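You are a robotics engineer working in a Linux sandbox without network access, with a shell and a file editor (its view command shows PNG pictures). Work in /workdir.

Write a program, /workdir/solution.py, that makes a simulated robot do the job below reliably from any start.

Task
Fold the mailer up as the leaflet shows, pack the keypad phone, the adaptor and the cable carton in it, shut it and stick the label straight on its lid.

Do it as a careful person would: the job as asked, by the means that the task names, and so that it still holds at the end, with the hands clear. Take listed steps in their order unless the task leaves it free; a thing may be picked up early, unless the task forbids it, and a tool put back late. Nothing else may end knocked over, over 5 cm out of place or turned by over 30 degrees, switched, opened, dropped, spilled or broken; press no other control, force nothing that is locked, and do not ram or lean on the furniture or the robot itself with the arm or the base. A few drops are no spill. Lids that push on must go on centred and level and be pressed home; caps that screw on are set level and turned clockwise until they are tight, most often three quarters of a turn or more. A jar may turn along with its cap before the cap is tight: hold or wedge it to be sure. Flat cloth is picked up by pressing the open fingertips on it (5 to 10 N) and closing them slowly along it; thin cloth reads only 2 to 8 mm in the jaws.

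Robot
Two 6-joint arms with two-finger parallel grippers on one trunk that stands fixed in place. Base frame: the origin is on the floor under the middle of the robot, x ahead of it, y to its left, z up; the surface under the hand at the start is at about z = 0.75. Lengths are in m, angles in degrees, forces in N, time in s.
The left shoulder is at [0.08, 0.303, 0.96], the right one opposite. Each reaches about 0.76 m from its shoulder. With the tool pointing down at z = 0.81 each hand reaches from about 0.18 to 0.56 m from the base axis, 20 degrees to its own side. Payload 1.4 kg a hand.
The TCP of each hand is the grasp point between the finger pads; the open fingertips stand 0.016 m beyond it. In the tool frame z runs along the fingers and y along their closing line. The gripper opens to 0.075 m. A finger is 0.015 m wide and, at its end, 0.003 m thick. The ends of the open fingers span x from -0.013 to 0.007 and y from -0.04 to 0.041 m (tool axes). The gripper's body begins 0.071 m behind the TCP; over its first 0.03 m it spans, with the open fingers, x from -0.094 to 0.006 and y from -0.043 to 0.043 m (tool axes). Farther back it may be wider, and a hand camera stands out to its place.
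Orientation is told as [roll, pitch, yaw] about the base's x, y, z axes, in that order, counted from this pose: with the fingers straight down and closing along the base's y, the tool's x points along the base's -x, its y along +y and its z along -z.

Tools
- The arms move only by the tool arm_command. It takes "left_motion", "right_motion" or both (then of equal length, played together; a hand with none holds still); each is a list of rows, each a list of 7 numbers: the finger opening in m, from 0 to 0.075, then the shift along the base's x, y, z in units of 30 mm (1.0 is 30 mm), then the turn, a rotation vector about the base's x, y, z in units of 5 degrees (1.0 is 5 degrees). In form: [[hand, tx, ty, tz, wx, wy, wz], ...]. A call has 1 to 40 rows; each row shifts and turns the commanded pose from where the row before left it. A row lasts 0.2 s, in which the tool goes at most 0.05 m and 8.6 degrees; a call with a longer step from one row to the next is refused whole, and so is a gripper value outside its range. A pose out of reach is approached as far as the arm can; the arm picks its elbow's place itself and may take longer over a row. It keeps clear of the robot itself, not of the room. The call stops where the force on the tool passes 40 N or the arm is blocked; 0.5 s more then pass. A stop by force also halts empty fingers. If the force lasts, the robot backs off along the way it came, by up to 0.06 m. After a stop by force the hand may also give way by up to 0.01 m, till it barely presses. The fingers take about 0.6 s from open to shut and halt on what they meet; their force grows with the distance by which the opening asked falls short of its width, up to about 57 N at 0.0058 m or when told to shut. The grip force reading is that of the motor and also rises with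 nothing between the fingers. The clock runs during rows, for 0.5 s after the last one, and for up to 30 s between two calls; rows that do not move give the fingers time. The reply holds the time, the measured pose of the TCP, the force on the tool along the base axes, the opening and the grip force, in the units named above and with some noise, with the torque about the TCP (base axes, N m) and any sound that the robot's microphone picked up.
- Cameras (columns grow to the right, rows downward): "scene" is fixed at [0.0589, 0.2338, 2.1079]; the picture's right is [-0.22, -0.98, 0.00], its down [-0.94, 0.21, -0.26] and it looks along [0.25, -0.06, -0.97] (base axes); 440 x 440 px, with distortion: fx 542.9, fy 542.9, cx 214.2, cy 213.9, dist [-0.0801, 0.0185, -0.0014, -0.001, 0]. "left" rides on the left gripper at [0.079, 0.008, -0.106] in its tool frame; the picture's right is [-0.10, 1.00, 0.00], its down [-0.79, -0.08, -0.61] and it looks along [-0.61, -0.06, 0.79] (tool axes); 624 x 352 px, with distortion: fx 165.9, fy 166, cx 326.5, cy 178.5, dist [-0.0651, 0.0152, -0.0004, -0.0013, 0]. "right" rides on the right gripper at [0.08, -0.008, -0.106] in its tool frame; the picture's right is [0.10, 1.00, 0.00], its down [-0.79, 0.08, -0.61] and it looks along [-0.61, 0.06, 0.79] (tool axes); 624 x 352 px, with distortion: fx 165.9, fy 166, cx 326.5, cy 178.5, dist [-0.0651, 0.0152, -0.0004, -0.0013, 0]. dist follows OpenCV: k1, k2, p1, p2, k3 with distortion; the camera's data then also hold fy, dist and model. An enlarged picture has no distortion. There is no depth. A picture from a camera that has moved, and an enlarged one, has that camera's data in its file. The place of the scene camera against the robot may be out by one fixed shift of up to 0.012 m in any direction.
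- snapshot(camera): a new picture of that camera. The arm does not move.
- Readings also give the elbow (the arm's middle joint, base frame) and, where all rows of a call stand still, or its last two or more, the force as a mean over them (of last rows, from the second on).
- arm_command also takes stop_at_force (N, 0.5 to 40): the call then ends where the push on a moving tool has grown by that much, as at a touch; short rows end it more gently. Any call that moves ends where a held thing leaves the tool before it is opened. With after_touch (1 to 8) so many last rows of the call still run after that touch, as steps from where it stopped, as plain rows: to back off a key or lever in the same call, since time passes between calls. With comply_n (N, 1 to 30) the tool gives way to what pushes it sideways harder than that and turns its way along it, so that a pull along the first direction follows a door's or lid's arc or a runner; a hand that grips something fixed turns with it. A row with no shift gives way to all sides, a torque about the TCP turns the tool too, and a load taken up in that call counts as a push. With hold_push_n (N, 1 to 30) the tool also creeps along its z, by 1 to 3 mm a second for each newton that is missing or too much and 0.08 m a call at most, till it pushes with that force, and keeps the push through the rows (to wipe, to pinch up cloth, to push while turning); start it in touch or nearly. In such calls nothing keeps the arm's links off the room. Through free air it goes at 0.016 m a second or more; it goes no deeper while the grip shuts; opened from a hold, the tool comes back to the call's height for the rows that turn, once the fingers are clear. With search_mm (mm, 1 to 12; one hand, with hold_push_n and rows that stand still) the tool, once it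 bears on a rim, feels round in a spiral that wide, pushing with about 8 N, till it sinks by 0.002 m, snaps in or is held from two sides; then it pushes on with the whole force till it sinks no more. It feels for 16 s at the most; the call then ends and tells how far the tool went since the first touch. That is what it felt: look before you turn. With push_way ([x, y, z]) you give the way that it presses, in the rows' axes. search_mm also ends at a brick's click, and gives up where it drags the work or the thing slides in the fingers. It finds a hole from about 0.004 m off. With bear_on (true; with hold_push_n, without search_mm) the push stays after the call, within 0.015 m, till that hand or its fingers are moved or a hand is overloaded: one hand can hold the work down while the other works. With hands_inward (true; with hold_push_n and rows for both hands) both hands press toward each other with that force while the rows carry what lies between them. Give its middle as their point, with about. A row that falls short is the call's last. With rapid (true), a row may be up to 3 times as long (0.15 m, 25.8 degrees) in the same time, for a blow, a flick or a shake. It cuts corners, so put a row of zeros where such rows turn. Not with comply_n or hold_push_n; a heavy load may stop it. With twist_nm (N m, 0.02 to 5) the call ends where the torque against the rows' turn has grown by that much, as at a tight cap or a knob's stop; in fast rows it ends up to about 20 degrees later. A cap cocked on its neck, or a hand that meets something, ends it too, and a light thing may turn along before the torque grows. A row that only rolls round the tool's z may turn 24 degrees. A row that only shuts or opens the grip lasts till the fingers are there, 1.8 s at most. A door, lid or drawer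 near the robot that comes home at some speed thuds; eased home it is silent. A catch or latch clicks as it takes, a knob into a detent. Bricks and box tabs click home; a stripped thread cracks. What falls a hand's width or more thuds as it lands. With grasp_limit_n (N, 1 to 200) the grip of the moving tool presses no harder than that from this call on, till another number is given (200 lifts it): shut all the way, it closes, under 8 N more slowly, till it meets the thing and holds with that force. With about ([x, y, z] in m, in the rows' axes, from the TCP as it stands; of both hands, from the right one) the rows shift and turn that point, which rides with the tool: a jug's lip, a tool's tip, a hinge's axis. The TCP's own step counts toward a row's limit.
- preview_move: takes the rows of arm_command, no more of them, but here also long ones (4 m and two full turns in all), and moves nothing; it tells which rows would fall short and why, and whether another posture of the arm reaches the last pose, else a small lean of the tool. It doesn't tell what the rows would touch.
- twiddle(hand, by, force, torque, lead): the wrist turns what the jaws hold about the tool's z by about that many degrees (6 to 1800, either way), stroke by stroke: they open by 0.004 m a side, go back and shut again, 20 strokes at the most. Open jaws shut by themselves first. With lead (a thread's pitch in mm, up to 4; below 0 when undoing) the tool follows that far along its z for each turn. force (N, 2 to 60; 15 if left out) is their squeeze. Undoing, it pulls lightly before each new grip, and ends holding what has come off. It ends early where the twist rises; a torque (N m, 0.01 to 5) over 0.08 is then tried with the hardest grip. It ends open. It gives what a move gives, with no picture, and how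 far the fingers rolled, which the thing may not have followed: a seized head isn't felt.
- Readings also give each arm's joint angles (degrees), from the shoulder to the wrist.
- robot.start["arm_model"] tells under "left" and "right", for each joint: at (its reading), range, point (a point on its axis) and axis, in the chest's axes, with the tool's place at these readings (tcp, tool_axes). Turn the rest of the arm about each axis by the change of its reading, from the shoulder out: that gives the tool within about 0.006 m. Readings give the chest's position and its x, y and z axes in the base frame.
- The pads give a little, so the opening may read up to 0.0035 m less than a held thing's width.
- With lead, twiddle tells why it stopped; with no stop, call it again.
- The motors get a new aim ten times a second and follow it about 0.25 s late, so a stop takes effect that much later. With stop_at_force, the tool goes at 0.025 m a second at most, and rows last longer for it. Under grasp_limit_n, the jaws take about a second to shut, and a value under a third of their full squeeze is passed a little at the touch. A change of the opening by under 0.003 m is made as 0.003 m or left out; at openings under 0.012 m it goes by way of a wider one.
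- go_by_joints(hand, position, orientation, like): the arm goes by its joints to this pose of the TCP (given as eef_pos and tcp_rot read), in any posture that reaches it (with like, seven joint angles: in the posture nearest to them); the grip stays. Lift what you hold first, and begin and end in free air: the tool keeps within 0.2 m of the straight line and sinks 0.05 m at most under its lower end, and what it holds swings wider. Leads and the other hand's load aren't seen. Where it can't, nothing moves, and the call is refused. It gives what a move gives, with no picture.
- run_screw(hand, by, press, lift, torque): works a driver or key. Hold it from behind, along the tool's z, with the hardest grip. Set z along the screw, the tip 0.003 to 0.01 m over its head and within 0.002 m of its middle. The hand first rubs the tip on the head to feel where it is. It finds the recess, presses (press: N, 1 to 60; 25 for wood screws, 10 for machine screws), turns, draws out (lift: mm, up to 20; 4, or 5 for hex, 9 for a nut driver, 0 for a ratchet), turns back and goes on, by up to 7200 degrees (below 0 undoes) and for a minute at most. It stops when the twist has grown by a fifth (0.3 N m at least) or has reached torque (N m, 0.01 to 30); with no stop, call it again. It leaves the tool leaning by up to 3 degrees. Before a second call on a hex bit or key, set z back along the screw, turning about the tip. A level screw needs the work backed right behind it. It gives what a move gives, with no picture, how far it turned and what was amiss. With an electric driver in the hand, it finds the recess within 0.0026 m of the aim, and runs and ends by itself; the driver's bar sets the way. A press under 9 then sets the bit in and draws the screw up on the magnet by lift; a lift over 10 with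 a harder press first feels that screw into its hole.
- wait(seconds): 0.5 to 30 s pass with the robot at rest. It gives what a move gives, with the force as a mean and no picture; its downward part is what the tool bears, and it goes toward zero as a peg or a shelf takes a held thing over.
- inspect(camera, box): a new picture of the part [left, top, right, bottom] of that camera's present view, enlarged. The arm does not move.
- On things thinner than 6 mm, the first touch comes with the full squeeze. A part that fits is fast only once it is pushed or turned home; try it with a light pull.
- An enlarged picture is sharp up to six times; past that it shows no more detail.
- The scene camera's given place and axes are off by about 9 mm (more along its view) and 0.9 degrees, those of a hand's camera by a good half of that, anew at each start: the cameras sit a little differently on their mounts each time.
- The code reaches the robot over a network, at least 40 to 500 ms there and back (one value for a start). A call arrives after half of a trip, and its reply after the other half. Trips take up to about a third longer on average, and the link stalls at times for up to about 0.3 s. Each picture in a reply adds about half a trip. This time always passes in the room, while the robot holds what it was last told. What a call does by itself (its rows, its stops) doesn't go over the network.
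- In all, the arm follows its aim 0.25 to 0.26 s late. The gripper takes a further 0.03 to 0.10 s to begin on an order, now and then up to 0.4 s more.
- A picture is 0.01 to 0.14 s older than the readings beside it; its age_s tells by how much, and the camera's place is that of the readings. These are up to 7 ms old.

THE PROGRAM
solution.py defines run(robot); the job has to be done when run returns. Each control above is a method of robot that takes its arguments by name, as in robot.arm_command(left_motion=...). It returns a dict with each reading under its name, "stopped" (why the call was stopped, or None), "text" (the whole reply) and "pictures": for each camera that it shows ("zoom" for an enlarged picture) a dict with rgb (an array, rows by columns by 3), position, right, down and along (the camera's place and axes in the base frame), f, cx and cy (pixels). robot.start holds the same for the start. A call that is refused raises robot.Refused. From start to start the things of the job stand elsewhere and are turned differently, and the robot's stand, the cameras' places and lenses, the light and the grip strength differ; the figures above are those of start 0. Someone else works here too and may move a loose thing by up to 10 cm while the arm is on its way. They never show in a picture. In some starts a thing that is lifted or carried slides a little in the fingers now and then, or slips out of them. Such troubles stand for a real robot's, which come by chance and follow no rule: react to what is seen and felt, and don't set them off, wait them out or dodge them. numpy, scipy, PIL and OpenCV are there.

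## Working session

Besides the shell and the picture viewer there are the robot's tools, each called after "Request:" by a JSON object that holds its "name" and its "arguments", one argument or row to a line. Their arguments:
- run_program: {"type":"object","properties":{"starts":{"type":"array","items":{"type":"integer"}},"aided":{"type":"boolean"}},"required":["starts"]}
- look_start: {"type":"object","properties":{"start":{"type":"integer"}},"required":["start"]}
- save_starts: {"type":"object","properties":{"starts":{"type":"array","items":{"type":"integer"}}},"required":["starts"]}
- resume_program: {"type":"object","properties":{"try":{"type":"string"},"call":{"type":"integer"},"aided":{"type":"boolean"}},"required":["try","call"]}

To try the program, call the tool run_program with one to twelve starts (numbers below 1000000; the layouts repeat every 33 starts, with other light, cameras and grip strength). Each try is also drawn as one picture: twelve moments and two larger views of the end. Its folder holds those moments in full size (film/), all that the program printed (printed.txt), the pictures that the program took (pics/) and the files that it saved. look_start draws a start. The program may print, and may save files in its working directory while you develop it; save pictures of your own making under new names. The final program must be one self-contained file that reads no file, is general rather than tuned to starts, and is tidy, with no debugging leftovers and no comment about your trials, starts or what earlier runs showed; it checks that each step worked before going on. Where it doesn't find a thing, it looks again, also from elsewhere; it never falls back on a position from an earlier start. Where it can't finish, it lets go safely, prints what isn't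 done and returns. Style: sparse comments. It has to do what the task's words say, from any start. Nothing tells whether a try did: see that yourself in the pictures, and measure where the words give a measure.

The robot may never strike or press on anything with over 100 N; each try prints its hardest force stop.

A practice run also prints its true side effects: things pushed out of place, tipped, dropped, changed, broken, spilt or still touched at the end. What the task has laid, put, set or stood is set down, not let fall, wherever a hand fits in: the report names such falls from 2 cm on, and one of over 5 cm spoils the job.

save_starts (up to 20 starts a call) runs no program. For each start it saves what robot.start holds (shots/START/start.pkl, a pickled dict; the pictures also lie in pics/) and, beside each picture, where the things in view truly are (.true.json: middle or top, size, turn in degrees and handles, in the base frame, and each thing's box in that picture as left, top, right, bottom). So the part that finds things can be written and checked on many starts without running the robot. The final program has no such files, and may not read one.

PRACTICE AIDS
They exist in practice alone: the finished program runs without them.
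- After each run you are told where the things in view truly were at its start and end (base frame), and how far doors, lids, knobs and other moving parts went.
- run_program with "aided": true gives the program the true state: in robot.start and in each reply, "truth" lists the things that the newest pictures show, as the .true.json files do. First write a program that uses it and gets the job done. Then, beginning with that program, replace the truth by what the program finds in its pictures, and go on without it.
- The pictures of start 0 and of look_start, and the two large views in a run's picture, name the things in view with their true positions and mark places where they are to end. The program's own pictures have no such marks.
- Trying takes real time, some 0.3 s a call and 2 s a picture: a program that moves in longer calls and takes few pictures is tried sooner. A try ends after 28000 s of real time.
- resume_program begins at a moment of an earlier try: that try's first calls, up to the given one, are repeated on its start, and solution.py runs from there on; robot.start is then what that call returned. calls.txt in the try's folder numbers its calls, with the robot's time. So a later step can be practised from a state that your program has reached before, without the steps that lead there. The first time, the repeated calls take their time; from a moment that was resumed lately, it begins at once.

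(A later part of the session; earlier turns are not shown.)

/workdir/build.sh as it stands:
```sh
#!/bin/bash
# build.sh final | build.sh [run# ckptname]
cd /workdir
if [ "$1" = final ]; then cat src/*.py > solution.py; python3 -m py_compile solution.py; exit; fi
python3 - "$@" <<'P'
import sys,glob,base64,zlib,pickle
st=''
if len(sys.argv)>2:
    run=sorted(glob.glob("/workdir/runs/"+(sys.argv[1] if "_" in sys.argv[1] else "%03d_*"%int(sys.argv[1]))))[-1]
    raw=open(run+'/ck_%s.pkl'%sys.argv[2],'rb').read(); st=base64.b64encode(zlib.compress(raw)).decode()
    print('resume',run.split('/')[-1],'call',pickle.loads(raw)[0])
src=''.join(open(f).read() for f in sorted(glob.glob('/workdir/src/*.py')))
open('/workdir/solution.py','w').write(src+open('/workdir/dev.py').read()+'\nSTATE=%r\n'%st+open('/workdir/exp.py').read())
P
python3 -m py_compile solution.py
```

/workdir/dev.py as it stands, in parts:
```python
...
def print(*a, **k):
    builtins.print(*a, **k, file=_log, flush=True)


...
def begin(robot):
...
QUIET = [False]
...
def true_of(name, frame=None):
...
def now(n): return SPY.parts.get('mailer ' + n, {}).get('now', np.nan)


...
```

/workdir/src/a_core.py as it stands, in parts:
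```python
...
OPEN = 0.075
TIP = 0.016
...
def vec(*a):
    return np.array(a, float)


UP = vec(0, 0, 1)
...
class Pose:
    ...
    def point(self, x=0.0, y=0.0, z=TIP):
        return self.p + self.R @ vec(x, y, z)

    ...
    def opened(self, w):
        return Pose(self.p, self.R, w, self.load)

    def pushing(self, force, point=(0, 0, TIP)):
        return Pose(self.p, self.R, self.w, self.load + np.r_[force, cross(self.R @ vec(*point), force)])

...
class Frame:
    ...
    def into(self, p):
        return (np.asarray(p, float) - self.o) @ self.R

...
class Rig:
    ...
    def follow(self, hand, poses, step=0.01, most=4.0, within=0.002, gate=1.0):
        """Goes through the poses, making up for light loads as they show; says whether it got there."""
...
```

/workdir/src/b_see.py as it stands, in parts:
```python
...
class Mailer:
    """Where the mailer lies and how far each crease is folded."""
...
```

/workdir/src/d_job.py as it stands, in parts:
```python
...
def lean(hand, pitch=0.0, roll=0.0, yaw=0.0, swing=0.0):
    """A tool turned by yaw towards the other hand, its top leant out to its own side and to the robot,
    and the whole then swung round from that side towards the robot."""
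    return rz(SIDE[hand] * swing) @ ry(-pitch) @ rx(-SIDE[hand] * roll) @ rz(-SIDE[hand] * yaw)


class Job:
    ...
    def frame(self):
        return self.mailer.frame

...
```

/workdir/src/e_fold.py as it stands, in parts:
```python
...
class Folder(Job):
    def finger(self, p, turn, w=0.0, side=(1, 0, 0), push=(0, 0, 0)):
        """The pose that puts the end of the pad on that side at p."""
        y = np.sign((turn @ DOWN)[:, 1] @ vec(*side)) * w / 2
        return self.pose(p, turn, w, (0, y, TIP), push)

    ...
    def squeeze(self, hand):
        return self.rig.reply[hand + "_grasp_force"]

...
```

```bash
cd /workdir; cat src/b_see.py src/c_eyes.py
```

```text
class View:
    """A picture and the camera that took it; less the camera's tone, white has no hue and the bench no light."""

    WOOD = vec(-0.26, 0.54, 0)

    def __init__(self, picture, tone=(0, 0, 0)):
        self.rgb = np.asarray(picture["rgb"])
        self.o = vec(*picture["position"])
        axes = np.column_stack([picture[k] for k in ("right", "down", "along")])
        self.R = Rotation.from_matrix(axes).as_matrix()
        self.f = vec(picture["f"], picture.get("fy", picture["f"]))
        self.c = vec(picture["cx"], picture["cy"])
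        self.dist = np.zeros(5) if picture.get("dist") is None else vec(*picture["dist"])
        self.size = vec(*self.rgb.shape[1::-1])
        self.log = np.log(cv2.GaussianBlur(self.rgb.astype(np.float32), (0, 0), 0.8) + 6)
        self.hue = cv2.GaussianBlur(self.log[..., [1, 0]] - self.log[..., [0, 2]], (0, 0), 1.0) - np.float32(tone[:2])
        self.log -= np.float32(tone[2])

    def tone(self):
        """The camera's tone, from the bench: the warmest of the common colours before the robot."""
        grid = np.dstack([*np.mgrid[0.3:0.7:0.005, -0.4:0.4:0.005], np.full((80, 160), BENCH)])
        px = self.project(grid)
        use = self.shows(px) & ((grid - self.o) @ self.R[:, 2] > 0.05)
        colours = np.dstack([self.sample(self.hue, px), self.sample(self.log, px)[..., 1]])[use]
        colours = colours[(colours[:, 1] - colours[:, 0] > 0.35) & (colours[:, 2] > 3.5)]
        pale = colours[:, 0] - 0.4 * colours[:, 1]
        return np.median(colours[abs(pale - np.percentile(pale, 15)) < 0.05], 0) - self.WOOD

    def moved(self, x, pivot):
        view, turn = copy.copy(self), expm(x[3:])
        view.o, view.R = pivot + turn @ (self.o - pivot) + x[:3], turn @ self.R
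        return view

    def project(self, P):
        Q = (P - self.o) @ self.R
        n = np.clip(Q[..., :2] / np.maximum(Q[..., 2:], 1e-3), -4, 4)
        x, y = n[..., 0], n[..., 1]
        k1, k2, p1, p2, _ = self.dist
        r = x * x + y * y
        s = 1 + k1 * r + k2 * r * r
        return np.stack([x * s + 2 * p1 * x * y + p2 * (r + 2 * x * x),
                         y * s + p1 * (r + 2 * y * y) + 2 * p2 * x * y], -1) * self.f + self.c

    def rays(self, px):
        n = ((np.asarray(px, float) - self.c) / self.f).reshape(-1, 1, 2)
        n = cv2.undistortPoints(n, np.eye(3), self.dist)[:, 0]
        return np.c_[n, np.ones(len(n))] @ self.R.T

    def lift(self, px, z):
        d = self.rays(px)
        return self.o + d * (z - self.o[2]) / d[:, 2:]

    def shows(self, px, margin=0):
        return ((px > margin) & (px < self.size - 1 - margin)).all(-1)

    def sample(self, image, px):
        px = px.astype(np.float32)
        return cv2.remap(image, px[..., 0], px[..., 1], cv2.INTER_LINEAR, borderMode=cv2.BORDER_REPLICATE)


def mirrored(half):
    return half + [(u, -v) for u, v in half[::-1]]


def blank_panels():
    """Each panel's parent, the way it reaches out from its crease, and its outline in mm."""
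    panels = {
        "floor": (None, (0, 0), mirrored([(-54, 95.7), (54, 95.7)])),
        "front": ("floor", (-1, 0), mirrored([(-106, 2), (-109, 8), (-116.2, 10.5), (-116.2, 92.2), (-54, 92.2)])),
        "back": ("floor", (1, 0), mirrored([(54, 92.2), (117, 92.2)])),
        "lid": ("back", (1, 0), mirrored([(117, 84.5), (221.5, 84.5)])),
        "tuck": ("lid", (1, 0), mirrored([(221.5, 80), (260, 80), (272, 74), (278, 57)])),
    }
    ear = [(56.5, 92.2), (56.5, 139), (60, 142), (99.5, 142), (113.5, 118), (115, 92.2)]
    sides = {
        "front ear": ("front", [(-u, v) for u, v in ear[::-1]]),
        "back ear": ("back", ear),
        "outer": ("floor", [(-55.5, 95.7), (-55.5, 158.8), (55.5, 158.8), (55.5, 95.7)]),
        "top": ("outer", [(-52, 158.8), (-52, 165.6), (52, 165.6), (52, 158.8)]),
        "inner": ("top", [(-52, 165.6), (-48.5, 227.6), (48.5, 227.6), (52, 165.6)]),
        "wing": ("lid", [(120, 84.5), (126, 103), (137, 117), (151, 130), (164, 138.5), (196, 138.5), (215, 84.5)]),
    }
    for hand, s in SIDE.items():
        for name, (parent, outline) in sides.items():
            parent = f"{hand} {parent}" if parent in sides else parent
            panels[f"{hand} {name}"] = (parent, (0, s), [(u, s * v) for u, v in outline[::s]])
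    return panels


class Mailer:
    """Where the mailer lies and how far each crease is folded."""

    PANELS = blank_panels()
    CARD = 0.003

    def __init__(self, frame, folds=None):
        self.frame = frame
        self.folds = dict.fromkeys(self.PANELS, 0.0) | (folds or {})

    def varied(self, x, names=()):
        f = self.frame
        folds = {n: self.folds[n] + np.degrees(a) for n, a in zip(names, x[3:])}
        return Mailer(Frame(f.o[0] + x[0], f.o[1] + x[1], f.yaw + np.degrees(x[2])), self.folds | folds)

    @classmethod
    def outline(cls, name):
        flat = np.array(cls.PANELS[name][2]) / 1000
        return np.c_[flat, np.full(len(flat), cls.CARD / 2)]

    def placements(self):
        """For each panel, the turn and shift that take it from the flat blank to its place."""
        placed = {None: (self.frame.R, self.frame.o)}
        for name, (parent, way, _) in self.PANELS.items():
            R, t = placed[parent]
            if self.folds[name]:
                way = vec(*way, 0)
                crease = way * (self.outline(name) @ way).min() + (0, 0, self.CARD / 2)
                turn = expm(cross(way, (0, 0, 1)) * np.radians(self.folds[name]))
                R, t = R @ turn, t + R @ (crease - turn @ crease)
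            placed[name] = R, t
        del placed[None]
        return placed

    def polygons(self):
        return {name: self.outline(name) @ R.T + t for name, (R, t) in self.placements().items()}

    def silhouette(self, view):
        mask = np.zeros(view.rgb.shape[:2], np.uint8)
        for corners in self.polygons().values():
            ring = np.concatenate([np.linspace(a, b, 4, False) for a, b in zip(corners, np.roll(corners, -1, 0))])
            cv2.fillPoly(mask, [np.round(view.project(ring) * 8).astype(np.int32)], 1, shift=3)
        return mask


def rim_samples(spacing=0.005):
    """Points along the edges of all panels, each with its edge's direction and its panel's number."""
    rows = []
    for k, name in enumerate(Mailer.PANELS):
        corners = Mailer.outline(name)
        for a, b in zip(corners, np.roll(corners, -1, 0)):
            n = int(np.linalg.norm(b - a) / spacing)
            rows += [np.r_[a + (b - a) * (i + 0.5) / n, unit(b - a), k] for i in range(n) if n > 1]
    rows = np.array(rows)
    return rows[:, :3], rows[:, 3:6], rows[:, 6].astype(int)


RIM, RIM_WAY, RIM_PANEL = rim_samples()


def rim(mailer, eye):
    """The edge samples on the faces turned to the eye, their directions and the ways out of the card."""
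    R, t = (np.array(a)[RIM_PANEL] for a in zip(*mailer.placements().values()))
    P, way, normal = np.einsum("nij,nj->ni", R, RIM) + t, np.einsum("nij,nj->ni", R, RIM_WAY), R[:, :, 2]
    facing = np.sign(((eye - P) * normal).sum(1))[:, None]
    return P + facing * normal * Mailer.CARD / 2, way, np.cross(normal, way)


def find_edges(view, mailer, reach):
    """Where, within reach pixels of the model's outline, the picture turns from card to bench."""
    P, way, out = rim(mailer, view.o)
    px = view.project(P)
    along = view.project(P + 1e-3 * way) - px
    normal = along[:, ::-1] * (-1, 1) / (np.linalg.norm(along, axis=1)[:, None] + 1e-9)
    normal *= np.sign((normal * (view.project(P + 1e-3 * out) - px)).sum(1))[:, None]
    ray = P - view.o
    use = view.shows(px, 8) & (ray @ view.R[:, 2] > 0.4 * np.linalg.norm(ray, axis=1))
    beyond = px[:, None] + normal[:, None] * vec(2.5, 4, 6)[:, None]
    use &= ~view.sample(mailer.silhouette(view), beyond).any(1)
    s = np.arange(-reach - 4, reach + 4.1, 0.5)
    line = px[:, None] + normal[:, None] * s[:, None]
    hue, light = view.sample(view.hue, line), view.sample(view.log, line)[..., 1]

    def drop(a, k):
        return a[:, 8 - k:len(s) - 8 - k] - a[:, 8 + k:len(s) - 8 + k]

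    score = drop(hue[..., 0], 6) + 0.3 * drop(light, 4) if reach > 5 else drop(light, 2)
    score *= (hue[:, :-16, 1] > 0.25) & (hue[:, 16:, 1] > 0.36) & (drop(hue[..., 0], 8) > 0.05)
    j, i = np.clip(score.argmax(1), 1, score.shape[1] - 2), np.arange(len(P))
    a, b, c = score[i, j - 1], score[i, j], score[i, j + 1]
    offset = s[8 + j] + 0.5 * np.clip(0.5 * (a - c) / np.minimum(a - 2 * b + c, -1e-6), -1, 1)
    found = use & (b > 0.1)
    return found, (px + normal * offset[:, None])[found], normal[found], use.sum()


def fit_outline(vary, spread, reaches):
    """Fits the unknowns of vary(x) -> (views, mailer) to the outline seen in the pictures.

    Gives them, their covariance and the share of the outline that was found where it should be.
    """
    x = np.zeros(len(spread))
    for reach in reaches:
        views, mailer = vary(x)
        edges = [find_edges(view, mailer, reach) for view in views]

        def misses(x):
            views, mailer = vary(x)
            return np.concatenate([((view.project(rim(mailer, view.o)[0][found]) - px) * normal).sum(1)
                                   for view, (found, px, normal, _) in zip(views, edges)])

        miss, scale = misses(x), max(0.5, reach / 5)
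        J = np.column_stack([(misses(x + d) - miss) / 1e-5 for d in 1e-5 * np.eye(len(x))])
        step = np.zeros(len(x))
        for _ in range(12):
            weight = 1 / (scale ** 2 + (miss + J @ step) ** 2)
            information = (J.T * weight) @ J / 4 + np.diag(spread ** -2.0)
            step = -np.linalg.solve(information, (J.T * weight) @ miss / 4 + x / spread ** 2)
        x = x + step
    share = (abs(miss + J @ step) < 1).sum() / max(1, sum(e[3] for e in edges))
    return x, np.linalg.inv(information), share


def search_blank(view, near=None, cell=0.004):
    """Matches the flat blank, at every place and heading or near a frame, against the card's colour."""
    n = int(0.31 / cell)
    middle, span = (vec(0.45, 0), 0.28) if near is None else (near.o, 0.05)
    steps = cell * np.arange(-n - int(span / cell), n + int(span / cell) + 1)
    x, y = np.meshgrid(middle[0] + steps, middle[1] + steps, indexing="ij")
    P = np.dstack([x, y, np.full_like(x, BENCH)])
    px, ray = view.project(P), P - view.o
    hue = view.sample(view.hue, px)
    seen = view.shows(px) & (ray @ view.R[:, 2] > 0.4 * np.linalg.norm(ray, axis=2))
    card = (seen * np.interp(hue[..., 0] - 0.4 * hue[..., 1], (-0.45, -0.35, -0.27, -0.2), (-1, 1, 1, 0))).astype(np.float32)
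    best = (-np.inf,)
    for yaw in range(-180, 180, 4) if near is None else near.yaw + np.arange(-8, 9, 2):
        shape = np.zeros((2 * n + 1, 2 * n + 1), np.uint8)
        for corners in Mailer(Frame(0, 0, yaw)).polygons().values():
            cv2.fillPoly(shape, [np.round((corners[:, 1::-1] / cell + n) * 8).astype(np.int32)], 1, shift=3)
        pattern = 2.0 * shape - cv2.dilate(shape, np.ones((11, 11), np.uint8))
        score = cv2.matchTemplate(card, pattern.astype(np.float32), cv2.TM_CCORR) / abs(pattern).sum()
        i, j = np.unravel_index(score.argmax(), score.shape)
        best = max(best, (score[i, j], x[i + n, 0], y[0, j + n], yaw))
    return best[0], Mailer(Frame(*best[1:]))


def about(view_pivot, pivot, axes):
    """The shifts and turns about one pivot that unit moves along and about these axes make at another."""
    return np.block([[axes, np.cross(axes.T, view_pivot - pivot).T], [np.zeros((3, 3)), axes]])


class Eyes:
    """The three cameras, with what has been learnt of their errors and those of the arms."""

    SCENE_SPREAD = vec(0.008, 0.008, 0.012, 0.015, 0.015, 0.015)
    FINGER_TIPS = np.array([(0.006, -0.039, TIP), (0.006, 0.039, TIP)])

    def __init__(self, rig):
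        self.rig = rig
        self.scene_error = np.zeros(6)
        self.scene = View(rig.robot.start["pictures"]["scene"])
        self.tones = {camera: View(picture).tone() for camera, picture in rig.robot.start["pictures"].items()}

    def take(self, camera, box=None):
        """A picture as the robot gives it, with the state of the arm that carries the camera."""
        if box is None:
            picture = self.rig.robot.snapshot(camera=camera)["pictures"][camera]
        else:
            picture = self.rig.robot.inspect(camera=camera, box=[int(b) for b in box])["pictures"]["zoom"]
        view, arm = View(picture, self.tones[camera]), self.rig.arm.get(camera)
        return camera, view, arm and arm.reading, arm and arm.error_terms(arm.q)

    def placed(self, shot):
        camera, view, tool, terms = shot
        if camera == "scene":
            return view.moved(self.scene_error, view.o)
        errors = self.rig.arm[camera].errors
        mount = np.r_[tool.R @ errors[-6:-3], tool.R @ errors[-3:]]
        return view.moved(mount, view.o).moved(terms @ errors[:-6], tool.p)

    def look(self, camera, box=None):
        return self.placed(self.take(camera, box))

    def scene_box(self, centre, radius):
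        view = self.scene.moved(self.scene_error, self.scene.o)
        half = min(radius * view.f[0] / ((centre - view.o) @ view.R[:, 2]), view.size.min() / 2 - 1)
        middle = np.clip(view.project(centre), half, view.size - 1 - half)
        return [*(middle - half), *(middle + half)]

    def overview(self, centre, radius):
        return self.look("scene", self.scene_box(centre, radius))

    def finger_tips(self, shots):
        """The pixels of the two open fingertips: the peaks of what stays dark in all these pictures."""
        _, view, tool, _ = shots[0]
        light, found = np.max([shot[1].rgb[..., 0] for shot in shots], 0).astype(float), []
        expected = view.project(tool.p + self.FINGER_TIPS @ tool.R.T)
        mm = np.linalg.norm(expected[0] - expected[1]) / 78
        for x, y in expected:
            left, top = int(x - 14 * mm), int(y - 14 * mm)
            patch = cv2.GaussianBlur(light[top:int(y + 22 * mm), left:int(x + 14 * mm)], (0, 0), 0.8)
            dark = patch < 0.55 * np.median(patch[:int(6 * mm)])
            count, labels, stats, _ = cv2.connectedComponentsWithStats(dark.astype(np.uint8))
            if count < 2:
                return None
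            ys, xs = np.nonzero(labels == 1 + stats[1:, cv2.CC_STAT_AREA].argmax())
            found.append((left + xs[ys < ys.min() + mm].mean(), top + ys.min() - 0.5))
        shift = np.array(found) - expected
        return np.array(found) if (abs(shift[0] - shift[1]) < (7 * mm, 2.5 * mm)).all() else None

    def calibrate(self, shots, tips, mailer):
        """Fits the errors of arms and cameras, and the blank's place, to pictures of the flat blank."""
        n = len(Arm.MEAN)
        part = {"left": slice(0, n), "right": slice(n, 2 * n), "scene": slice(2 * n, 2 * n + 6)}
        spread = np.r_[Arm.SPREAD, Arm.SPREAD, self.SCENE_SPREAD, 0.1, 0.1, 0.5]
        mean = np.r_[Arm.MEAN, Arm.MEAN, np.zeros(9)]
        sightings = [self.first_sight(shot, mailer) for shot in shots]
        for _ in range(3):
            now = np.r_[self.rig.arm["left"].errors, self.rig.arm["right"].errors, self.scene_error, 0, 0, 0]
            blocks = []
            for shot, (seen, pivot, covariance) in ((a, b) for a, b in zip(shots, sightings) if b):
                camera, view, tool, terms = shot
                placed, frame, A = self.placed(shot), mailer.frame, np.zeros((6, len(now)))
                turn = frame.R @ seen.R @ placed.R.T
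                y = np.r_[frame.out(seen.o) - pivot - turn @ (placed.o - pivot), logm(turn)]
                A[:, -3:] = -about(pivot, frame.o, np.eye(3))[:, [0, 1, 5]]
                if camera == "scene":
                    A[:, part[camera]] = about(pivot, placed.o, np.eye(3))
                else:
                    A[:, part[camera]] = np.c_[terms, about(pivot, placed.o, tool.R)]
                root = np.linalg.inv(np.linalg.cholesky(covariance + np.diag([0.0008] * 3 + [0.003] * 3) ** 2))
                blocks.append((root @ A, root @ y))
            for shot, px in tips:
                camera, view, tool, _ = shot
                errors, A = self.rig.arm[camera].errors[-6:], np.zeros((4, len(now)))

                def shown(e):
                    mounted = view.moved(np.r_[tool.R @ e[:3], tool.R @ e[3:]], view.o)
                    return mounted.project(tool.p + self.FINGER_TIPS @ tool.R.T).ravel() / (0.003 * view.f[0])

                A[:, part[camera].stop - 6:part[camera].stop] = np.transpose(
                    [(shown(errors + d) - shown(errors)) / 1e-5 for d in 1e-5 * np.eye(6)])
                blocks.append((A, px.ravel() / (0.003 * view.f[0]) - shown(errors)))
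            weights = np.ones(len(blocks))
            for _ in range(4):
                step = np.linalg.lstsq(np.vstack([np.diag(1 / spread)] + [w * A for w, (A, _) in zip(weights, blocks)]),
                                       np.concatenate([(mean - now) / spread] + [w * y for w, (_, y) in zip(weights, blocks)]),
                                       rcond=None)[0]
                misfit = np.array([np.mean((A @ step - y) ** 2) for A, y in blocks])
                weights = 1 / np.sqrt(1 + misfit / 4)
            for hand in HANDS:
                self.rig.arm[hand].errors = (now + step)[part[hand]]
            self.scene_error = (now + step)[part["scene"]]
            mailer = mailer.varied(step[-3:])
        return mailer, misfit

    def first_sight(self, shot, mailer):
        """The camera's pose in the blank's frame, as this picture alone gives it."""
        camera, _, tool, _ = shot
        view = self.placed(shot)
        pivot = mailer.frame.o if camera == "scene" else tool.p
        score, near = search_blank(view, mailer.frame)
        x, covariance, share = fit_outline(lambda x: ([view.moved(x, pivot)], near),
                                           vec(0.02, 0.02, 0.02, 0.1, 0.1, 0.1), (16, 12, 8, 5, 3, 3))
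        if share < 0.3:
            return None
        seen = view.moved(x, pivot)
        seen.o, seen.R = near.frame.into(seen.o), near.frame.R.T @ seen.R
        return seen, pivot, covariance
```

```bash
cd /workdir; cat src/c_map.py src/c_room.py
```

```text
def corners_of(u0, u1, v0, v1, z=0.0):
    return np.array([(u0, v0, z), (u1, v0, z), (u1, v1, z), (u0, v1, z)])


def oblong(length, width, grow=0.0):
    return -length / 2 - grow, length / 2 + grow, -width / 2 - grow, width / 2 + grow


def ramp(a, low, high):
    return np.clip((a - low) / (high - low), 0, 1).astype(np.float32)


class Map:
    """A picture laid out flat at some height over the bench, with its colours sorted."""

    def __init__(self, view, centre, radius, cell, z=0.0):
        steps = cell * np.arange(-int(radius / cell), int(radius / cell) + 1)
        self.x, self.y = np.meshgrid(centre[0] + steps, centre[1] + steps, indexing="ij")
        px = view.project(np.dstack([self.x, self.y, np.full_like(self.x, BENCH + z)]))
        hue = view.sample(view.hue, px)
        self.cell, self.seen = cell, view.shows(px)
        self.light = view.sample(view.log, px)[..., 1]
        self.warm = ramp(hue[..., 1] - hue[..., 0], 0.26, 0.44) * self.seen
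        self.green = ramp(hue[..., 0], 0.05, 0.13) * ramp(hue.sum(2), -0.12, -0.02) * self.seen
        self.red = cv2.blur(hue[..., 0] + 0.48 * hue[..., 1], (3, 3)) < -0.035
        self.wood = (hue[..., 1] - hue[..., 0] > 0.56) & self.seen
        self.plain = (1 - self.warm) * (1 - self.green) * self.seen
        self.white = self.plain * ramp(self.light, -0.05, 0.15)
        self.dark = self.plain * ramp(self.light, -0.15, -0.4)

    def cells(self, P):
        return (np.asarray(P)[..., :2] - (self.x[0, 0], self.y[0, 0])) / self.cell

    def painted(self, *polygons):
        mask = np.zeros(self.x.shape, np.uint8)
        for corners in polygons:
            cv2.fillPoly(mask, [np.round(self.cells(corners)[:, ::-1] * 8).astype(np.int32)], 1, shift=3)
        return mask > 0

    def mean(self, layer, frame, box):
        return layer[self.painted(frame.out(corners_of(*box)))].mean()

    def match(self, parts, yaws):
        """The frame in which these (layer, box, box to leave out) fit best, and their mean fit."""
        n = int(max(np.hypot(*corners_of(*box)[:, :2].T).max() for _, box, _ in parts) / self.cell) + 1
        grid, best = self.cell * np.moveaxis(np.mgrid[-n:n + 1, -n:n + 1], 0, 2), (-1.0,)
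        for yaw in yaws:
            u, v = np.moveaxis(grid @ rz(yaw)[:2, :2], 2, 0)

            def inside(u0, u1, v0, v1):
                return ramp(np.min([u - u0, u1 - u, v - v0, v1 - v], 0), -self.cell / 2, self.cell / 2)

            score = 0
            for layer, box, hole in parts:
                kernel = inside(*box) - (inside(*hole) if hole else 0)
                score += cv2.filter2D(layer.astype(np.float32), -1, kernel / kernel.sum(), borderType=cv2.BORDER_CONSTANT)
            peak = np.unravel_index(score.argmax(), score.shape)
            best = max(best, (score[peak] / len(parts), self.x[peak], self.y[peak], yaw))
        return best[0], Frame(*best[1:])


class Thing:
    """One of the things to pack: its body's size, its colour, and how far pins stand out at one end."""

    def __init__(self, name, length, width, height, colour, pins=0.0):
        self.name, self.length, self.width, self.height, self.colour, self.pins = name, length, width, height, colour, pins
        self.frame = None

    def box(self, grow=0.0):
        u0, u1, v0, v1 = oblong(self.length, self.width, grow)
        return u0, u1 + self.pins, v0, v1

    def fingers(self):
        return oblong(0.04, self.width + 0.044)

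    def match(self, top, yaws):
        body = oblong(self.length, self.width)
        return top.match([(getattr(top, self.colour), body, None), (top.warm, oblong(self.length, self.width, 0.014), body)], yaws)

    def search(self, view, centre, radius):
        return self.match(Map(view, centre, radius, 0.004, self.height / 2), range(-90, 90, 10))

    def refine(self, view, rough):
        top = Map(view, rough.o, 0.09, 0.0015, self.height / 2)
        score, frame = self.match(top, rough.yaw + np.arange(-12, 13, 2))
        ends = [Frame(*frame.o[:2], frame.yaw + turn) for turn in (0, 180)]
        beyond = (self.length / 2 + 0.008, self.length / 2 + 0.018, -0.013, 0.013)
        return score, min(ends, key=lambda f: top.mean(top.warm, f, beyond))


def things_to_pack():
    return [Thing("keypad phone", 0.108, 0.047, 0.017, "plain"), Thing("adaptor", 0.052, 0.038, 0.023, "white", 0.02),
            Thing("cable carton", 0.064, 0.042, 0.018, "green")]


LABEL = (0.064, 0.09)
FEEDER_HEIGHT = 0.075
FEEDER = (-0.032, 0.112, -0.061, 0.061)


def search_label(view, centre, radius):
    """The white label with its dark feeder behind it."""
    top, sheet = Map(view, centre, radius, 0.004, FEEDER_HEIGHT), oblong(*LABEL)
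    paper = cv2.morphologyEx(top.white, cv2.MORPH_CLOSE, np.ones((3, 3), np.uint8))
    return top.match([(paper, sheet, None), (top.dark, (0.036, 0.1, -0.055, 0.055), None),
                      (1 - paper, oblong(*LABEL, 0.012), sheet)], range(-90, 91, 6))


def fit_label(view, frame, z, spread, reaches):
    """Fits the label's edges; gives its frame, its height, and the share of its edges that was found."""
    corners = corners_of(*oblong(*LABEL))
    s = np.linspace(0.06, 0.94, 16)[:, None]
    edge = np.concatenate([a + s * (b - a) for a, b in zip(corners, np.roll(corners, -1, 0))])
    way = np.repeat(np.roll(corners, -1, 0) - corners, len(s), 0) / 100
    whiteness = view.log[..., 2]

    def shown(x, P=edge):
        return view.project(frame.out(P @ expm(x[3:]).T + x[:3] + (0, 0, z)))

    x = np.zeros(6)
    for reach in reaches:
        px = shown(x)
        normal = (shown(x, edge + way) - px)[:, ::-1] * (-1, 1)
        normal *= np.sign(((px - px.mean(0)) * normal).sum(1))[:, None] / np.linalg.norm(normal, axis=1)[:, None]
        steps = np.arange(-reach - 2, reach + 2.1, 0.5)
        line = np.exp(view.sample(whiteness, px[:, None] + normal[:, None] * steps[:, None]))
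        paper = np.percentile(line[:, :len(steps) // 2], 85)
        drop = (np.minimum(line[:, :-8], paper) - line[:, 8:]) / paper
        strong = (drop > 0.6 * drop.max(1, keepdims=True)) & (drop > 0.15)
        last = drop.shape[1] - 1 - strong[:, ::-1].argmax(1)
        near = strong & (np.arange(drop.shape[1]) > last[:, None] - 10)
        found = near.any(1)
        offset = (near * drop) @ steps[4:-4] / np.maximum((near * drop).sum(1), 1e-6)
        seen = px + normal * offset[:, None]

        def misses(x):
            return np.r_[((shown(x) - seen) * normal).sum(1) * found, 2 * x / spread]

        x = least_squares(misses, x, x_scale=spread, loss="cauchy", f_scale=max(1.0, reach / 6)).x
    share = (found & (abs(misses(x)[:-6]) < 1.5)).mean()
    return Frame(*frame.out(x[:3])[:2], frame.yaw + np.degrees(x[5])), z + x[2], share


BLANK = ((-0.117, 0.117, -0.142, 0.142), (-0.056, 0.056, -0.231, 0.231), (0.117, 0.278, -0.08, 0.08),
         (0.125, 0.21, -0.139, 0.139))
MIDDLE = vec(0.05, 0, 0)


def outline_points(boxes, spacing=0.012):
    rings = [corners_of(*box)[:, :2] for box in boxes]
    return np.concatenate([np.linspace(a, b, int(np.linalg.norm(b - a) / spacing) + 1, False)
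                           for ring in rings for a, b in zip(ring, np.roll(ring, -1, 0))])


def hand_cloud(w):
    """Points on the fingers, the gripper and its camera, in the tool frame."""
    rings = [(corners_of(x, 0.006, *sorted((s * w / 2, s * (w / 2 + t)))), z) for s in (1, -1)
             for z, x, t in ((TIP, -0.005, 0.003), (0.004, -0.016, 0.006), (-0.009, -0.028, 0.009), (-0.034, -0.055, 0.017))]
    rings += [(corners_of(-0.094, 0.006, -0.045, 0.045), z) for z in (-0.06, -0.083)]
    rings += [(corners_of(-0.075, 0.1, -0.025, 0.025), z) for z in (-0.1, -0.135)]
    rings += [(corners_of(-0.08, 0, -0.045, 0.045), z) for z in (-0.17, -0.21)]
    return np.concatenate([np.linspace(a, b, int(np.linalg.norm(b - a) / 0.015) + 1, False) + (0, 0, z)
                           for ring, z in rings for a, b in zip(ring, np.roll(ring, -1, 0))])


class Stage:
    """A part of the work: where the arms can do it, and the room that it takes on the bench and above.

    Each row of reach holds a heading and the least and most x and y; front must stay on the bench.
    """

    def __init__(self, reach, best, low, tall, front):
        self.low, self.tall, self.front = low, tall, front
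        reach, frames = np.array(reach, float), []
        for yaw in np.arange(reach[0, 0], reach[-1, 0] + 1, 5):
            x0, x1, y0, y1 = (np.interp(yaw, reach[:, 0], column) for column in reach.T[1:])
            frames += [(x, y, yaw) for x in np.arange(np.ceil(x0 * 200), x1 * 200 + 0.1) / 200
                       for y in np.arange(np.ceil(y0 * 100), y1 * 100 + 0.1) / 100]
        self.frames = np.array(frames)
        self.unease = (((self.frames - best) / (0.06, 0.12, 30)) ** 2).sum(1)


STAGES = {
    "flat": Stage(((0, 0.385, 0.415, -0.01, 0.05), (10, 0.375, 0.43, -0.03, 0.09), (20, 0.355, 0.41, -0.01, 0.09)), (0.405, 0.02, 3),
                  BLANK + ((-0.165, -0.11, -0.08, 0.1), (0.15, 0.2, 0.1, 0.165), (0.06, 0.115, 0.2, 0.235)),
                  ((-0.03, 0.09, -0.255, -0.2), (0, 0.25, 0.14, 0.295)), (-0.062, 0.09)),
    "ears": Stage(((0, 0.385, 0.43, -0.04, 0.05), (10, 0.4, 0.44, -0.04, 0.11)), (0.41, 0.02, 3),
                  (BLANK[1], (-0.125, 0.095, -0.15, 0.175)),
                  ((-0.14, 0.05, -0.295, 0.295), (0.05, 0.085, -0.23, 0.23), (0.085, 0.185, 0.1, 0.29)), (-0.056, 0.05)),
    "left": Stage(((-5, 0.38, 0.44, -0.09, 0.1), (0, 0.37, 0.44, -0.09, 0.12), (10, 0.38, 0.44, -0.09, 0.12)), (0.41, 0.02, 0),
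                  (BLANK[1], (-0.06, 0.06, 0.2, 0.255), (-0.135, -0.1, 0.295, 0.325)), ((-0.16, 0.055, 0.2, 0.365),), (-0.056, 0.05)),
    "right": Stage(((0, 0.385, 0.44, -0.06, 0.18), (10, 0.39, 0.44, -0.06, 0.18)), (0.41, 0.02, 0),
                   ((-0.06, 0.06, -0.255, 0.13),), ((-0.16, 0.055, -0.375, -0.2),), (-0.056, 0.05)),
    "pack": Stage(((0, 0.385, 0.43, -0.05, 0.1), (10, 0.385, 0.43, -0.05, 0.1)), (0.41, -0.02, 3),
                  ((-0.06, 0.06, -0.1, 0.13),), ((0.04, 0.08, -0.14, 0.14), (-0.06, 0.06, -0.14, 0.2)), (-0.056, 0.05)),
    "shut": Stage(((5, 0.37, 0.415, 0.06, 0.12), (10, 0.37, 0.415, 0.06, 0.12)), (0.39, 0.075, 7),
                  ((-0.06, 0.06, -0.1, 0.1),), ((-0.11, 0, -0.25, 0.25),), (-0.056, 0.05)),
}


class Room:
    """The distances from what stands on the bench, and the plans that keep the work clear of it."""

    def __init__(self, view, mailer, things, label):
        top = self.top = Map(view, (0.5, 0.04), 0.6, 0.005)
        blank = top.painted(*mailer.polygons().values())
        across = ~blank & (abs(top.y - 0.05) < 0.35)
        share = (top.wood & across).sum(1) / across.sum(1)
        self.edge = top.x[(share < 0.35) & (top.x[:, 0] < 0.4), 0].max() + 0.003
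        known = top.painted(*(t.frame.out(corners_of(*t.box(0.015))) for t in things))
        known |= cv2.dilate(blank.astype(np.uint8), np.ones((5, 5), np.uint8)) > 0
        clutter = (~top.wood & ~known & (top.x > self.edge + 0.012)).astype(np.uint8)
        _, labels, stats, _ = cv2.connectedComponentsWithStats(clutter)
        clutter &= stats[labels, cv2.CC_STAT_AREA] > 12
        feeder = top.painted(label.out(corners_of(*FEEDER)))
        self.tall = self.distances((cv2.morphologyEx(clutter, cv2.MORPH_OPEN, np.ones((6, 6), np.uint8)) > 0) | feeder)
        plinths = top.red & (self.tall < 0.035) & (self.distances(feeder) > 0.05) & ~known
        self.low = self.distances((clutter > 0) | feeder | plinths)

    def distances(self, mask):
        mask[0, 0] = True
        return ((distance_transform_edt(~mask) - distance_transform_edt(mask)) * self.top.cell).astype(np.float32)

    def around(self, *things):
        return self.distances(self.top.painted(*(t.frame.out(corners_of(*t.box())) for t in things)))

    def read(self, field, P):
        i, j = np.moveaxis(self.top.cells(P).astype(np.float32), 2, 0)
        return cv2.remap(field, j, i, cv2.INTER_LINEAR, borderMode=cv2.BORDER_REPLICATE)

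    def clearance(self, P):
        return min(np.maximum(self.read(field, P[None]), P[:, 2] - BENCH - height).min()
                   for field, height in ((self.low, 0.016), (self.tall, 0.2)))

    @staticmethod
    def spread(frames, points):
        c, s = cos(frames[:, 2:]), sin(frames[:, 2:])
        u, v = np.atleast_2d(points).T
        return np.dstack([frames[:, :1] + c * u - s * v, frames[:, 1:2] + s * u + c * v])

    def gap(self, field, frames, boxes):
        """For each frame, how near these boxes come to what the field measures."""
        return self.read(field, self.spread(frames, outline_points(boxes))).min(1)

    def crowding(self, field, frames, boxes, margin=0.022):
        return (np.maximum(margin - self.gap(field, frames, boxes), 0) / 0.012) ** 2

    def covering(self, field, frames, boxes, thing):
        inside = np.zeros(len(frames), bool)
        d = thing.frame.o[:2] - frames[:, :2]
        c, s = cos(frames[:, 2]), sin(frames[:, 2])
        u, v = c * d[:, 0] + s * d[:, 1], c * d[:, 1] - s * d[:, 0]
        for u0, u1, v0, v1 in boxes:
            inside |= (u0 < u) & (u < u1) & (v0 < v) & (v < v1)
        return inside | (self.gap(field, frames, boxes) < 0.014)

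    def plan(self, start, things):
        """A frame for each stage, a way for the blank to the first, and the things that must give way."""
        fields, own, hits = [self.around(t) for t in things], [], []
        for stage in STAGES.values():
            over = self.edge - self.spread(stage.frames, stage.front)[:, 0, 0]
            own.append(stage.unease + (np.maximum(over, 0) / 0.008) ** 2 + self.crowding(self.low, stage.frames, stage.low)
                       + self.crowding(self.tall, stage.frames, stage.tall))
            hits.append(np.array([self.covering(f, stage.frames, stage.low, t) for f, t in zip(fields, things)]))
        hits[-1][:] = False
        lattice = Lattice(self, start, fields, things)
        best = (np.inf,)
        for stay in map(np.array, itertools.product((1, 0), repeat=len(things))):
            costs = [c + 30 * stay @ h for c, h in zip(own, hits)]
            for k, stage in reversed(list(enumerate(STAGES.values()))[:-1]):
                costs[k] = costs[k] + (self.carrying(stage.frames, list(STAGES.values())[k + 1].frames) + costs[k + 1]).min(1)
            frames, cost = [], costs[0].min() + 2.5 * (1 - stay).sum()
            for stage, c in zip(STAGES.values(), costs):
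                frames.append(stage.frames[(c + (self.carrying(frames[-1][None], stage.frames)[0] if frames else 0)).argmin()])
            effort, way = lattice.way(frames[0], stay)
            if cost + effort < best[0]:
                best = cost + effort, dict(zip(STAGES, frames)), way, [t for t, s in zip(things, stay) if not s]
        return best

    def way(self, start, goal, things):
        return Lattice(self, start, [self.around(t) for t in things], things).way(goal, np.ones(len(things)))[1]

    def needed(self, frames, way):
        """The distance from the part of the bench that this plan needs."""
        rings = [Frame(*f).out(corners_of(*box)) for f in way for box in BLANK]
        rings += [Frame(*f).out(corners_of(*box)) for name, f in frames.items() if name != "shut" for box in STAGES[name].low]
        return self.distances(self.top.painted(*rings))

    def spots(self, thing, needed, others):
        """Places for a thing, the best first: clear of the work, with room for the fingers."""
        frames = np.moveaxis(np.mgrid[0.22:0.68:0.01, 0.04:0.5:0.01, -90:90:15], 0, 3).reshape(-1, 3)
        frames = frames[self.gap(np.minimum(needed, self.low), frames, [(0, 0.002, 0, 0.002)]) > 0.02]
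        body, fingers = [oblong(thing.length + 2 * thing.pins, thing.width)], [thing.fingers()]
        near = np.minimum(self.around(*others), self.low)
        over = self.edge + 0.015 - self.spread(frames, outline_points(body))[..., 0].min(1)
        cost = (self.crowding(needed, frames, body, 0.025) + 8 * self.crowding(near, frames, body + fingers, 0.016)
                + self.crowding(self.tall, frames, [(-0.13, 0.06, -0.06, 0.06)], 0.01) + (np.maximum(over, 0) / 0.01) ** 2
                + (((frames - (0.45, 0.3, -10)) / (0.3, 0.4, 150)) ** 2).sum(1))
        for other in others:
            cost += self.crowding(self.distances(self.top.painted(other.frame.out(corners_of(*other.fingers())))), frames, body, 0.012)
        return [(cost[k], Frame(*frames[k])) for k in cost.argsort()[:400]]

    @staticmethod
    def carrying(a, b):
        far = np.linalg.norm((a[:, None] - b) / (0.2, 0.3, 40), axis=2)
        return far + 0.3 * (far > 1e-6)


class Lattice:
    """The places and headings through which the flat blank can be slid."""

    STEP = vec(0.01, 0.015, 7.5)

    def __init__(self, room, start, fields, things):
        self.origin = vec(*start.out(MIDDLE)[:2], start.yaw)
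        low = np.minimum(np.ceil(((max(0.33, room.edge + 0.07), -0.15) - self.origin[:2]) / self.STEP[:2]), 0)
        high = np.maximum(np.floor(((0.54, 0.18) - self.origin[:2]) / self.STEP[:2]), 0)
        cells = np.moveaxis(np.mgrid[low[0]:high[0] + 1, low[1]:high[1] + 1, -28:29], 0, 3).reshape(-1, 3)
        self.middles = self.origin + cells * self.STEP
        self.frames = np.c_[room.spread(self.middles, -MIDDLE[:2])[:, 0], self.middles[:, 2]]
        self.crowding = np.concatenate([room.crowding(room.low, f, BLANK, 0.018) for f in np.array_split(self.frames, 4)])
        self.hits = np.array([np.concatenate([room.covering(field, f, BLANK, t) for f in np.array_split(self.frames, 4)])
                              for field, t in zip(fields, things)])
        self.first = abs(cells).sum(1).argmin()
        self.hits &= abs(cells).max(1) > 1
        self.pairs = cKDTree(cells).query_pairs(1.8, output_type="ndarray").T
        self.lengths = np.linalg.norm((cells[self.pairs[0]] - cells[self.pairs[1]]) * self.STEP * (1, 1, 0.002), axis=1)

    def way(self, goal, stay):
        toll = 1 + 3 * self.crowding + 300 * stay @ self.hits
        graph = csr_matrix((self.lengths * toll[self.pairs].mean(0), self.pairs), (len(toll),) * 2)
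        effort, before = dijkstra(graph, False, self.first, True)
        off = self.frames - goal
        off[:, 2] = wrap(off[:, 2])
        node = (effort + 1000 * np.linalg.norm(off * (1, 1, 0.002), axis=1)).argmin()
        way, total = [self.frames[node] - off[node]], effort[node]
        while before[node] >= 0:
            node = before[node]
            way.append(self.frames[node])
        return 4 * total, np.array(way[::-1])
```

```bash
cd /workdir; cat > exp.py <<'E'
def run(robot):
    j=begin(robot); self=j; u=-.043; QUIET[0]=1
    def span(angle=0, w=OPEN, far=0, near=0, z=0, ahead=0):
        gap = min(OPEN, w + 0.003)
        pose = self.finger((u, 0.06, Mailer.CARD + z), lean("left", 2.5 - angle, 0, 90), gap, push=vec(ahead,0,-far))
        return pose.pushing(-near * UP, (0, -gap / 2, TIP)).opened(w)
    move, notch = self.rig.move, 0.0032
    def tips(tag=''):
        a=j.arm['left'].actual; w=j.arm['left'].reading.w; print('   ',tag,*[np.round(j.frame.into(a.point(0,s*w/2))*1000,1) for s in (1,-1)], 'w%.1f'%(w*1000),'fw',now('front wall'),'g',j.squeeze('left'),'F',np.round(j.arm['left'].force),true_of('mailer',j.frame))
    def start(n=3,ahead=0):
        move(0.04, 7.5, left=span(z=0.04))
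        self.rig.follow("left", [span(z=0.008)], 0.015, 0)
        move(0.01, left=[span(far=3, near=2), span(far=15, near=4)]); tips('down')
        for w in OPEN - notch * np.arange(1, n+1): move(1, rest=1, left=span(0, w, 17, 4,ahead=ahead))
        tips('shut'); return w
    def end(a,w):
        move(1, left=span(a, w, 2)); move(1, rest=1, left=span(a, OPEN, z=0.002)); move(0.02, left=[span(a, z=0.02), span(5, z=0.05)]); tips('end')
        return now('front wall')>7
    for ahead,low in ((2,7),(0,7),(4,10),(2,5)):
        print('ahead',ahead,'low',low)
        w=start(ahead=ahead)
        for a in (3,7,11,14,17,20,24,28,32,36):
            move(1,5,left=span(a,w,19,-min(a/2,4),ahead=ahead)); tips(a)
            g=j.squeeze('left')
            if g<1.5: break
            if g<low:
                w-=notch; move(1,5,left=span(a,w,19,-min(a/2,4),ahead=ahead)); tips('notch')
        if end(a,w): return
E
./build.sh 080_start22 place_blank
```

```text
resume 080_start22 call 86
```

Request:
{"name": "resume_program", "arguments": {
  "try": "080_start22",
  "call": 86,
  "aided": true
}}

```text
start 22: the program ran to its end; ended at 222 s after 49 calls; force stops 0; side effects: none; picture: runs/083_start22/film.png
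truly, at the start (base frame, m): mailer middle [0.383, -0.005, 0.751], turned -96.0 degrees; keypad phone middle [0.407, 0.303, 0.758], turned 165.0 degrees; mailer inside top [0.387, -0.005, 0.753], turned -96.0 degrees; adaptor middle [0.557, 0.204, 0.761], turned -84.0 degrees; cable carton middle [0.68, 0.129, 0.759], turned 166.0 degrees; label middle [0.544, -0.313, 0.825], turned -106.0 degrees; mailer right front ear middle [0.287, -0.111, 0.751], turned to -0.0 degrees (shut 90.0, open 0.0); mailer right outer wall middle [0.369, -0.132, 0.751], turned to -0.0 degrees (shut 90.0, open 0.0); mailer right wall top middle [0.365, -0.166, 0.751], turned to 0.0 degrees (shut 90.0, open 0.0); mailer front wall middle [0.299, 0.005, 0.751], turned to -0.0 degrees (shut 90.0, open 0.0); mailer right inner wall middle [0.361, -0.2, 0.751], turned to 0.0 degrees (shut 90.0, open 0.0); mailer right back ear middle [0.454, -0.13, 0.751], turned to 0.0 degrees (shut 90.0, open 0.0); mailer back wall middle [0.468, -0.014, 0.751], turned to -0.0 degrees (shut 90.0, open 0.0); mailer left front ear middle [0.313, 0.12, 0.751], turned to -0.0 degrees (shut 90.0, open 0.0); mailer left wall top middle [0.401, 0.157, 0.751], turned to 0.0 degrees (shut 90.0, open 0.0); mailer left inner wall middle [0.405, 0.191, 0.751], turned to 0.0 degrees (shut 90.0, open 0.0)
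truly, at the end (base frame, m): mailer middle [0.397, -0.031, 0.752], turned -85.0 degrees; keypad phone middle [0.407, 0.303, 0.758], turned 165.0 degrees; mailer inside top [0.401, -0.031, 0.753], turned -85.0 degrees; adaptor middle [0.557, 0.204, 0.761], turned -84.0 degrees; cable carton middle [0.68, 0.129, 0.759], turned 166.0 degrees; label middle [0.544, -0.313, 0.825], turned -106.0 degrees; mailer front wall middle [0.312, -0.038, 0.752], turned to 0.1 degrees (shut 90.0, open 0.0); mailer left front ear middle [0.303, 0.077, 0.752], turned to 0.1 degrees (shut 90.0, open 0.0); mailer left outer wall middle [0.386, 0.096, 0.752], turned to 0.1 degrees (shut 90.0, open 0.0); mailer left wall top middle [0.383, 0.131, 0.752], turned to 0.0 degrees (shut 90.0, open 0.0); mailer left inner wall middle [0.38, 0.165, 0.752], turned to 0.0 degrees (shut 90.0, open 0.0); mailer right front ear middle [0.323, -0.154, 0.752], turned to 0.0 degrees (shut 90.0, open 0.0); mailer left back ear middle [0.47, 0.092, 0.752], turned to 0.0 degrees (shut 90.0, open 0.0); mailer back wall middle [0.482, -0.023, 0.752], turned to -0.1 degrees (shut 90.0, open 0.0); mailer right outer wall middle [0.408, -0.158, 0.752], turned to 0.5 degrees (shut 90.0, open 0.0); mailer right wall top middle [0.411, -0.193, 0.752], turned to -0.1 degrees (shut 90.0, open 0.0)
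truly, parts that move: mailer right front ear turns from 90 (shut) to 0 (open) degrees: -0 at the start, -0 to -0 on the way, 0 at the end; mailer right outer wall turns from 90 (shut) to 0 (open) degrees: -0 at the start, -0 to 0.7 on the way, 0.5 at the end; mailer right wall top turns from 90 (shut) to 0 (open) degrees: 0 at the start, -0.1 to 0 on the way, -0.1 at the end; mailer front wall turns from 90 (shut) to 0 (open) degrees: -0 at the start, -0 to 11.6 on the way, 0.1 at the end; mailer right inner wall turns from 90 (shut) to 0 (open) degrees: 0 at the start, 0 to 0 on the way, -0 at the end; mailer right back ear turns from 90 (shut) to 0 (open) degrees: 0 at the start, 0 to 0 on the way, 0 at the end; mailer back wall turns from 90 (shut) to 0 (open) degrees: -0 at the start, -0.1 to -0 on the way, -0.1 at the end; mailer left front ear turns from 90 (shut) to 0 (open) degrees: -0 at the start, -0 to 0.1 on the way, 0.1 at the end
```

```bash
cd /workdir; cat $(ls -d runs/* | tail -1)/log.txt
```

```text
ahead 2 low 7
    down [-44.7  62.2  -0.5] [-119.6   61.9   -4.4] w75.0 fw 0.1 g 0.0 F [-0. -2. 21.] [10 -4  1] 0 t0
    shut [-49.2  62.4  -0.5] [-113.    62.2   -3.5] w63.9 fw 1.1 g 8.1 F [-4. -3. 22.] [13 -5  2] -1 t0
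    3 [-49.1  62.6   0.2] [-113.    62.4    0.9] w63.9 fw 3.1 g 7.6 F [-4. -1. 19.] [13 -5  2] -1 t0
    7 [-49.   62.4   0.7] [-112.4   62.3    5.8] w63.6 fw 7.4 g 6.6 F [-4. -1. 16.] [13 -5  1] -1 t0
    notch [-48.6  62.5   0.7] [-111.9   62.4    6.1] w63.6 fw 7.7 g 7.2 F [-5. -1. 17.] [13 -5  1] -1 t0
    11 [-48.3  62.5   0.5] [-111.2   62.4   10.1] w63.6 fw 11.6 g 6.3 F [-4. -1. 16.] [13 -5  1] -1 t0
    notch [-50.6  62.4   0.9] [-108.    62.2   10.4] w58.2 fw 0.1 g 0.1 F [-4. -0. 16.] [15 -5  2] -1 t0
    14 [-50.1  62.6   1.1] [-107.    62.4   13.5] w58.2 fw 0.1 g 0.1 F [-4. -1. 15.] [15 -5  2] -1 t0
    end [-41.5  57.7  53.2] [-115.9   57.5   55.6] w74.4 fw 0.2 g 0.1 F [ 2. -2. -1.] [20 -4  2] -1 t0
ahead 0 low 7
    down [-45.8  62.9  -1. ] [-120.1   62.7   -4.7] w74.4 fw 0.2 g 0.1 F [-2. -1. 22.] [20 -4  2] -1 t0
    shut [-45.6  63.3  -1.2] [-110.6   63.3   -5.2] w65.1 fw 0.2 g 0.0 F [-4. -1. 23.] [19 -4  2] -1 t0
    3 [-45.5  63.3  -0.3] [-110.9   63.2   -0.7] w65.4 fw 0.2 g 0.1 F [-2.  0. 18.] [19 -4  2] -1 t0
    end [-41.4  59.2  52.4] [-116.4   59.    54.1] w75.0 fw 0.2 g 0.1 F [-1.  0. -1.] [21 -4  2] -2 t0
ahead 4 low 10
    down [-45.7  63.5  -1. ] [-120.6   63.2   -4.8] w75.0 fw 0.3 g 0.0 F [-1. -0. 20.] [21 -4  2] -2 t0
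    shut [-43.2  64.6  -0.7] [-107.9   64.7   -5.6] w64.8 fw 0.3 g 0.0 F [-6. -2. 22.] [20 -4  2] -2 t0
    3 [-43.3  64.7   0. ] [-108.4   64.8   -0.5] w65.1 fw 0.3 g 0.1 F [-4. -1. 17.] [20 -4  2] -2 t0
    end [-42.5  60.4  51.1] [-117.4   60.2   53.7] w75.0 fw 0.3 g 0.0 F [-1. -0. -0.] [21 -4  2] -2 t0
ahead 2 low 5
    down [-46.1  63.2  -0.9] [-121.    63.1   -4.5] w75.0 fw 0.1 g 0.0 F [-2. -1. 23.] [21 -4  2] -2 t0
    shut [-44.8  63.9  -0.9] [-109.7   64.1   -5.4] w65.1 fw 0.1 g 0.0 F [-5. -1. 24.] [21 -4  2] -2 t0
    3 [-45.   63.7  -0.3] [-110.1   63.7   -0.4] w65.1 fw 0.1 g 0.1 F [-4. -2. 20.] [21 -4  2] -2 t0
    end [-43.2  60.2  50.9] [-118.2   59.9   53.4] w75.0 fw 0.1 g 0.1 F [ 0. -0. -2.] [22 -5  2] -2 t0
```

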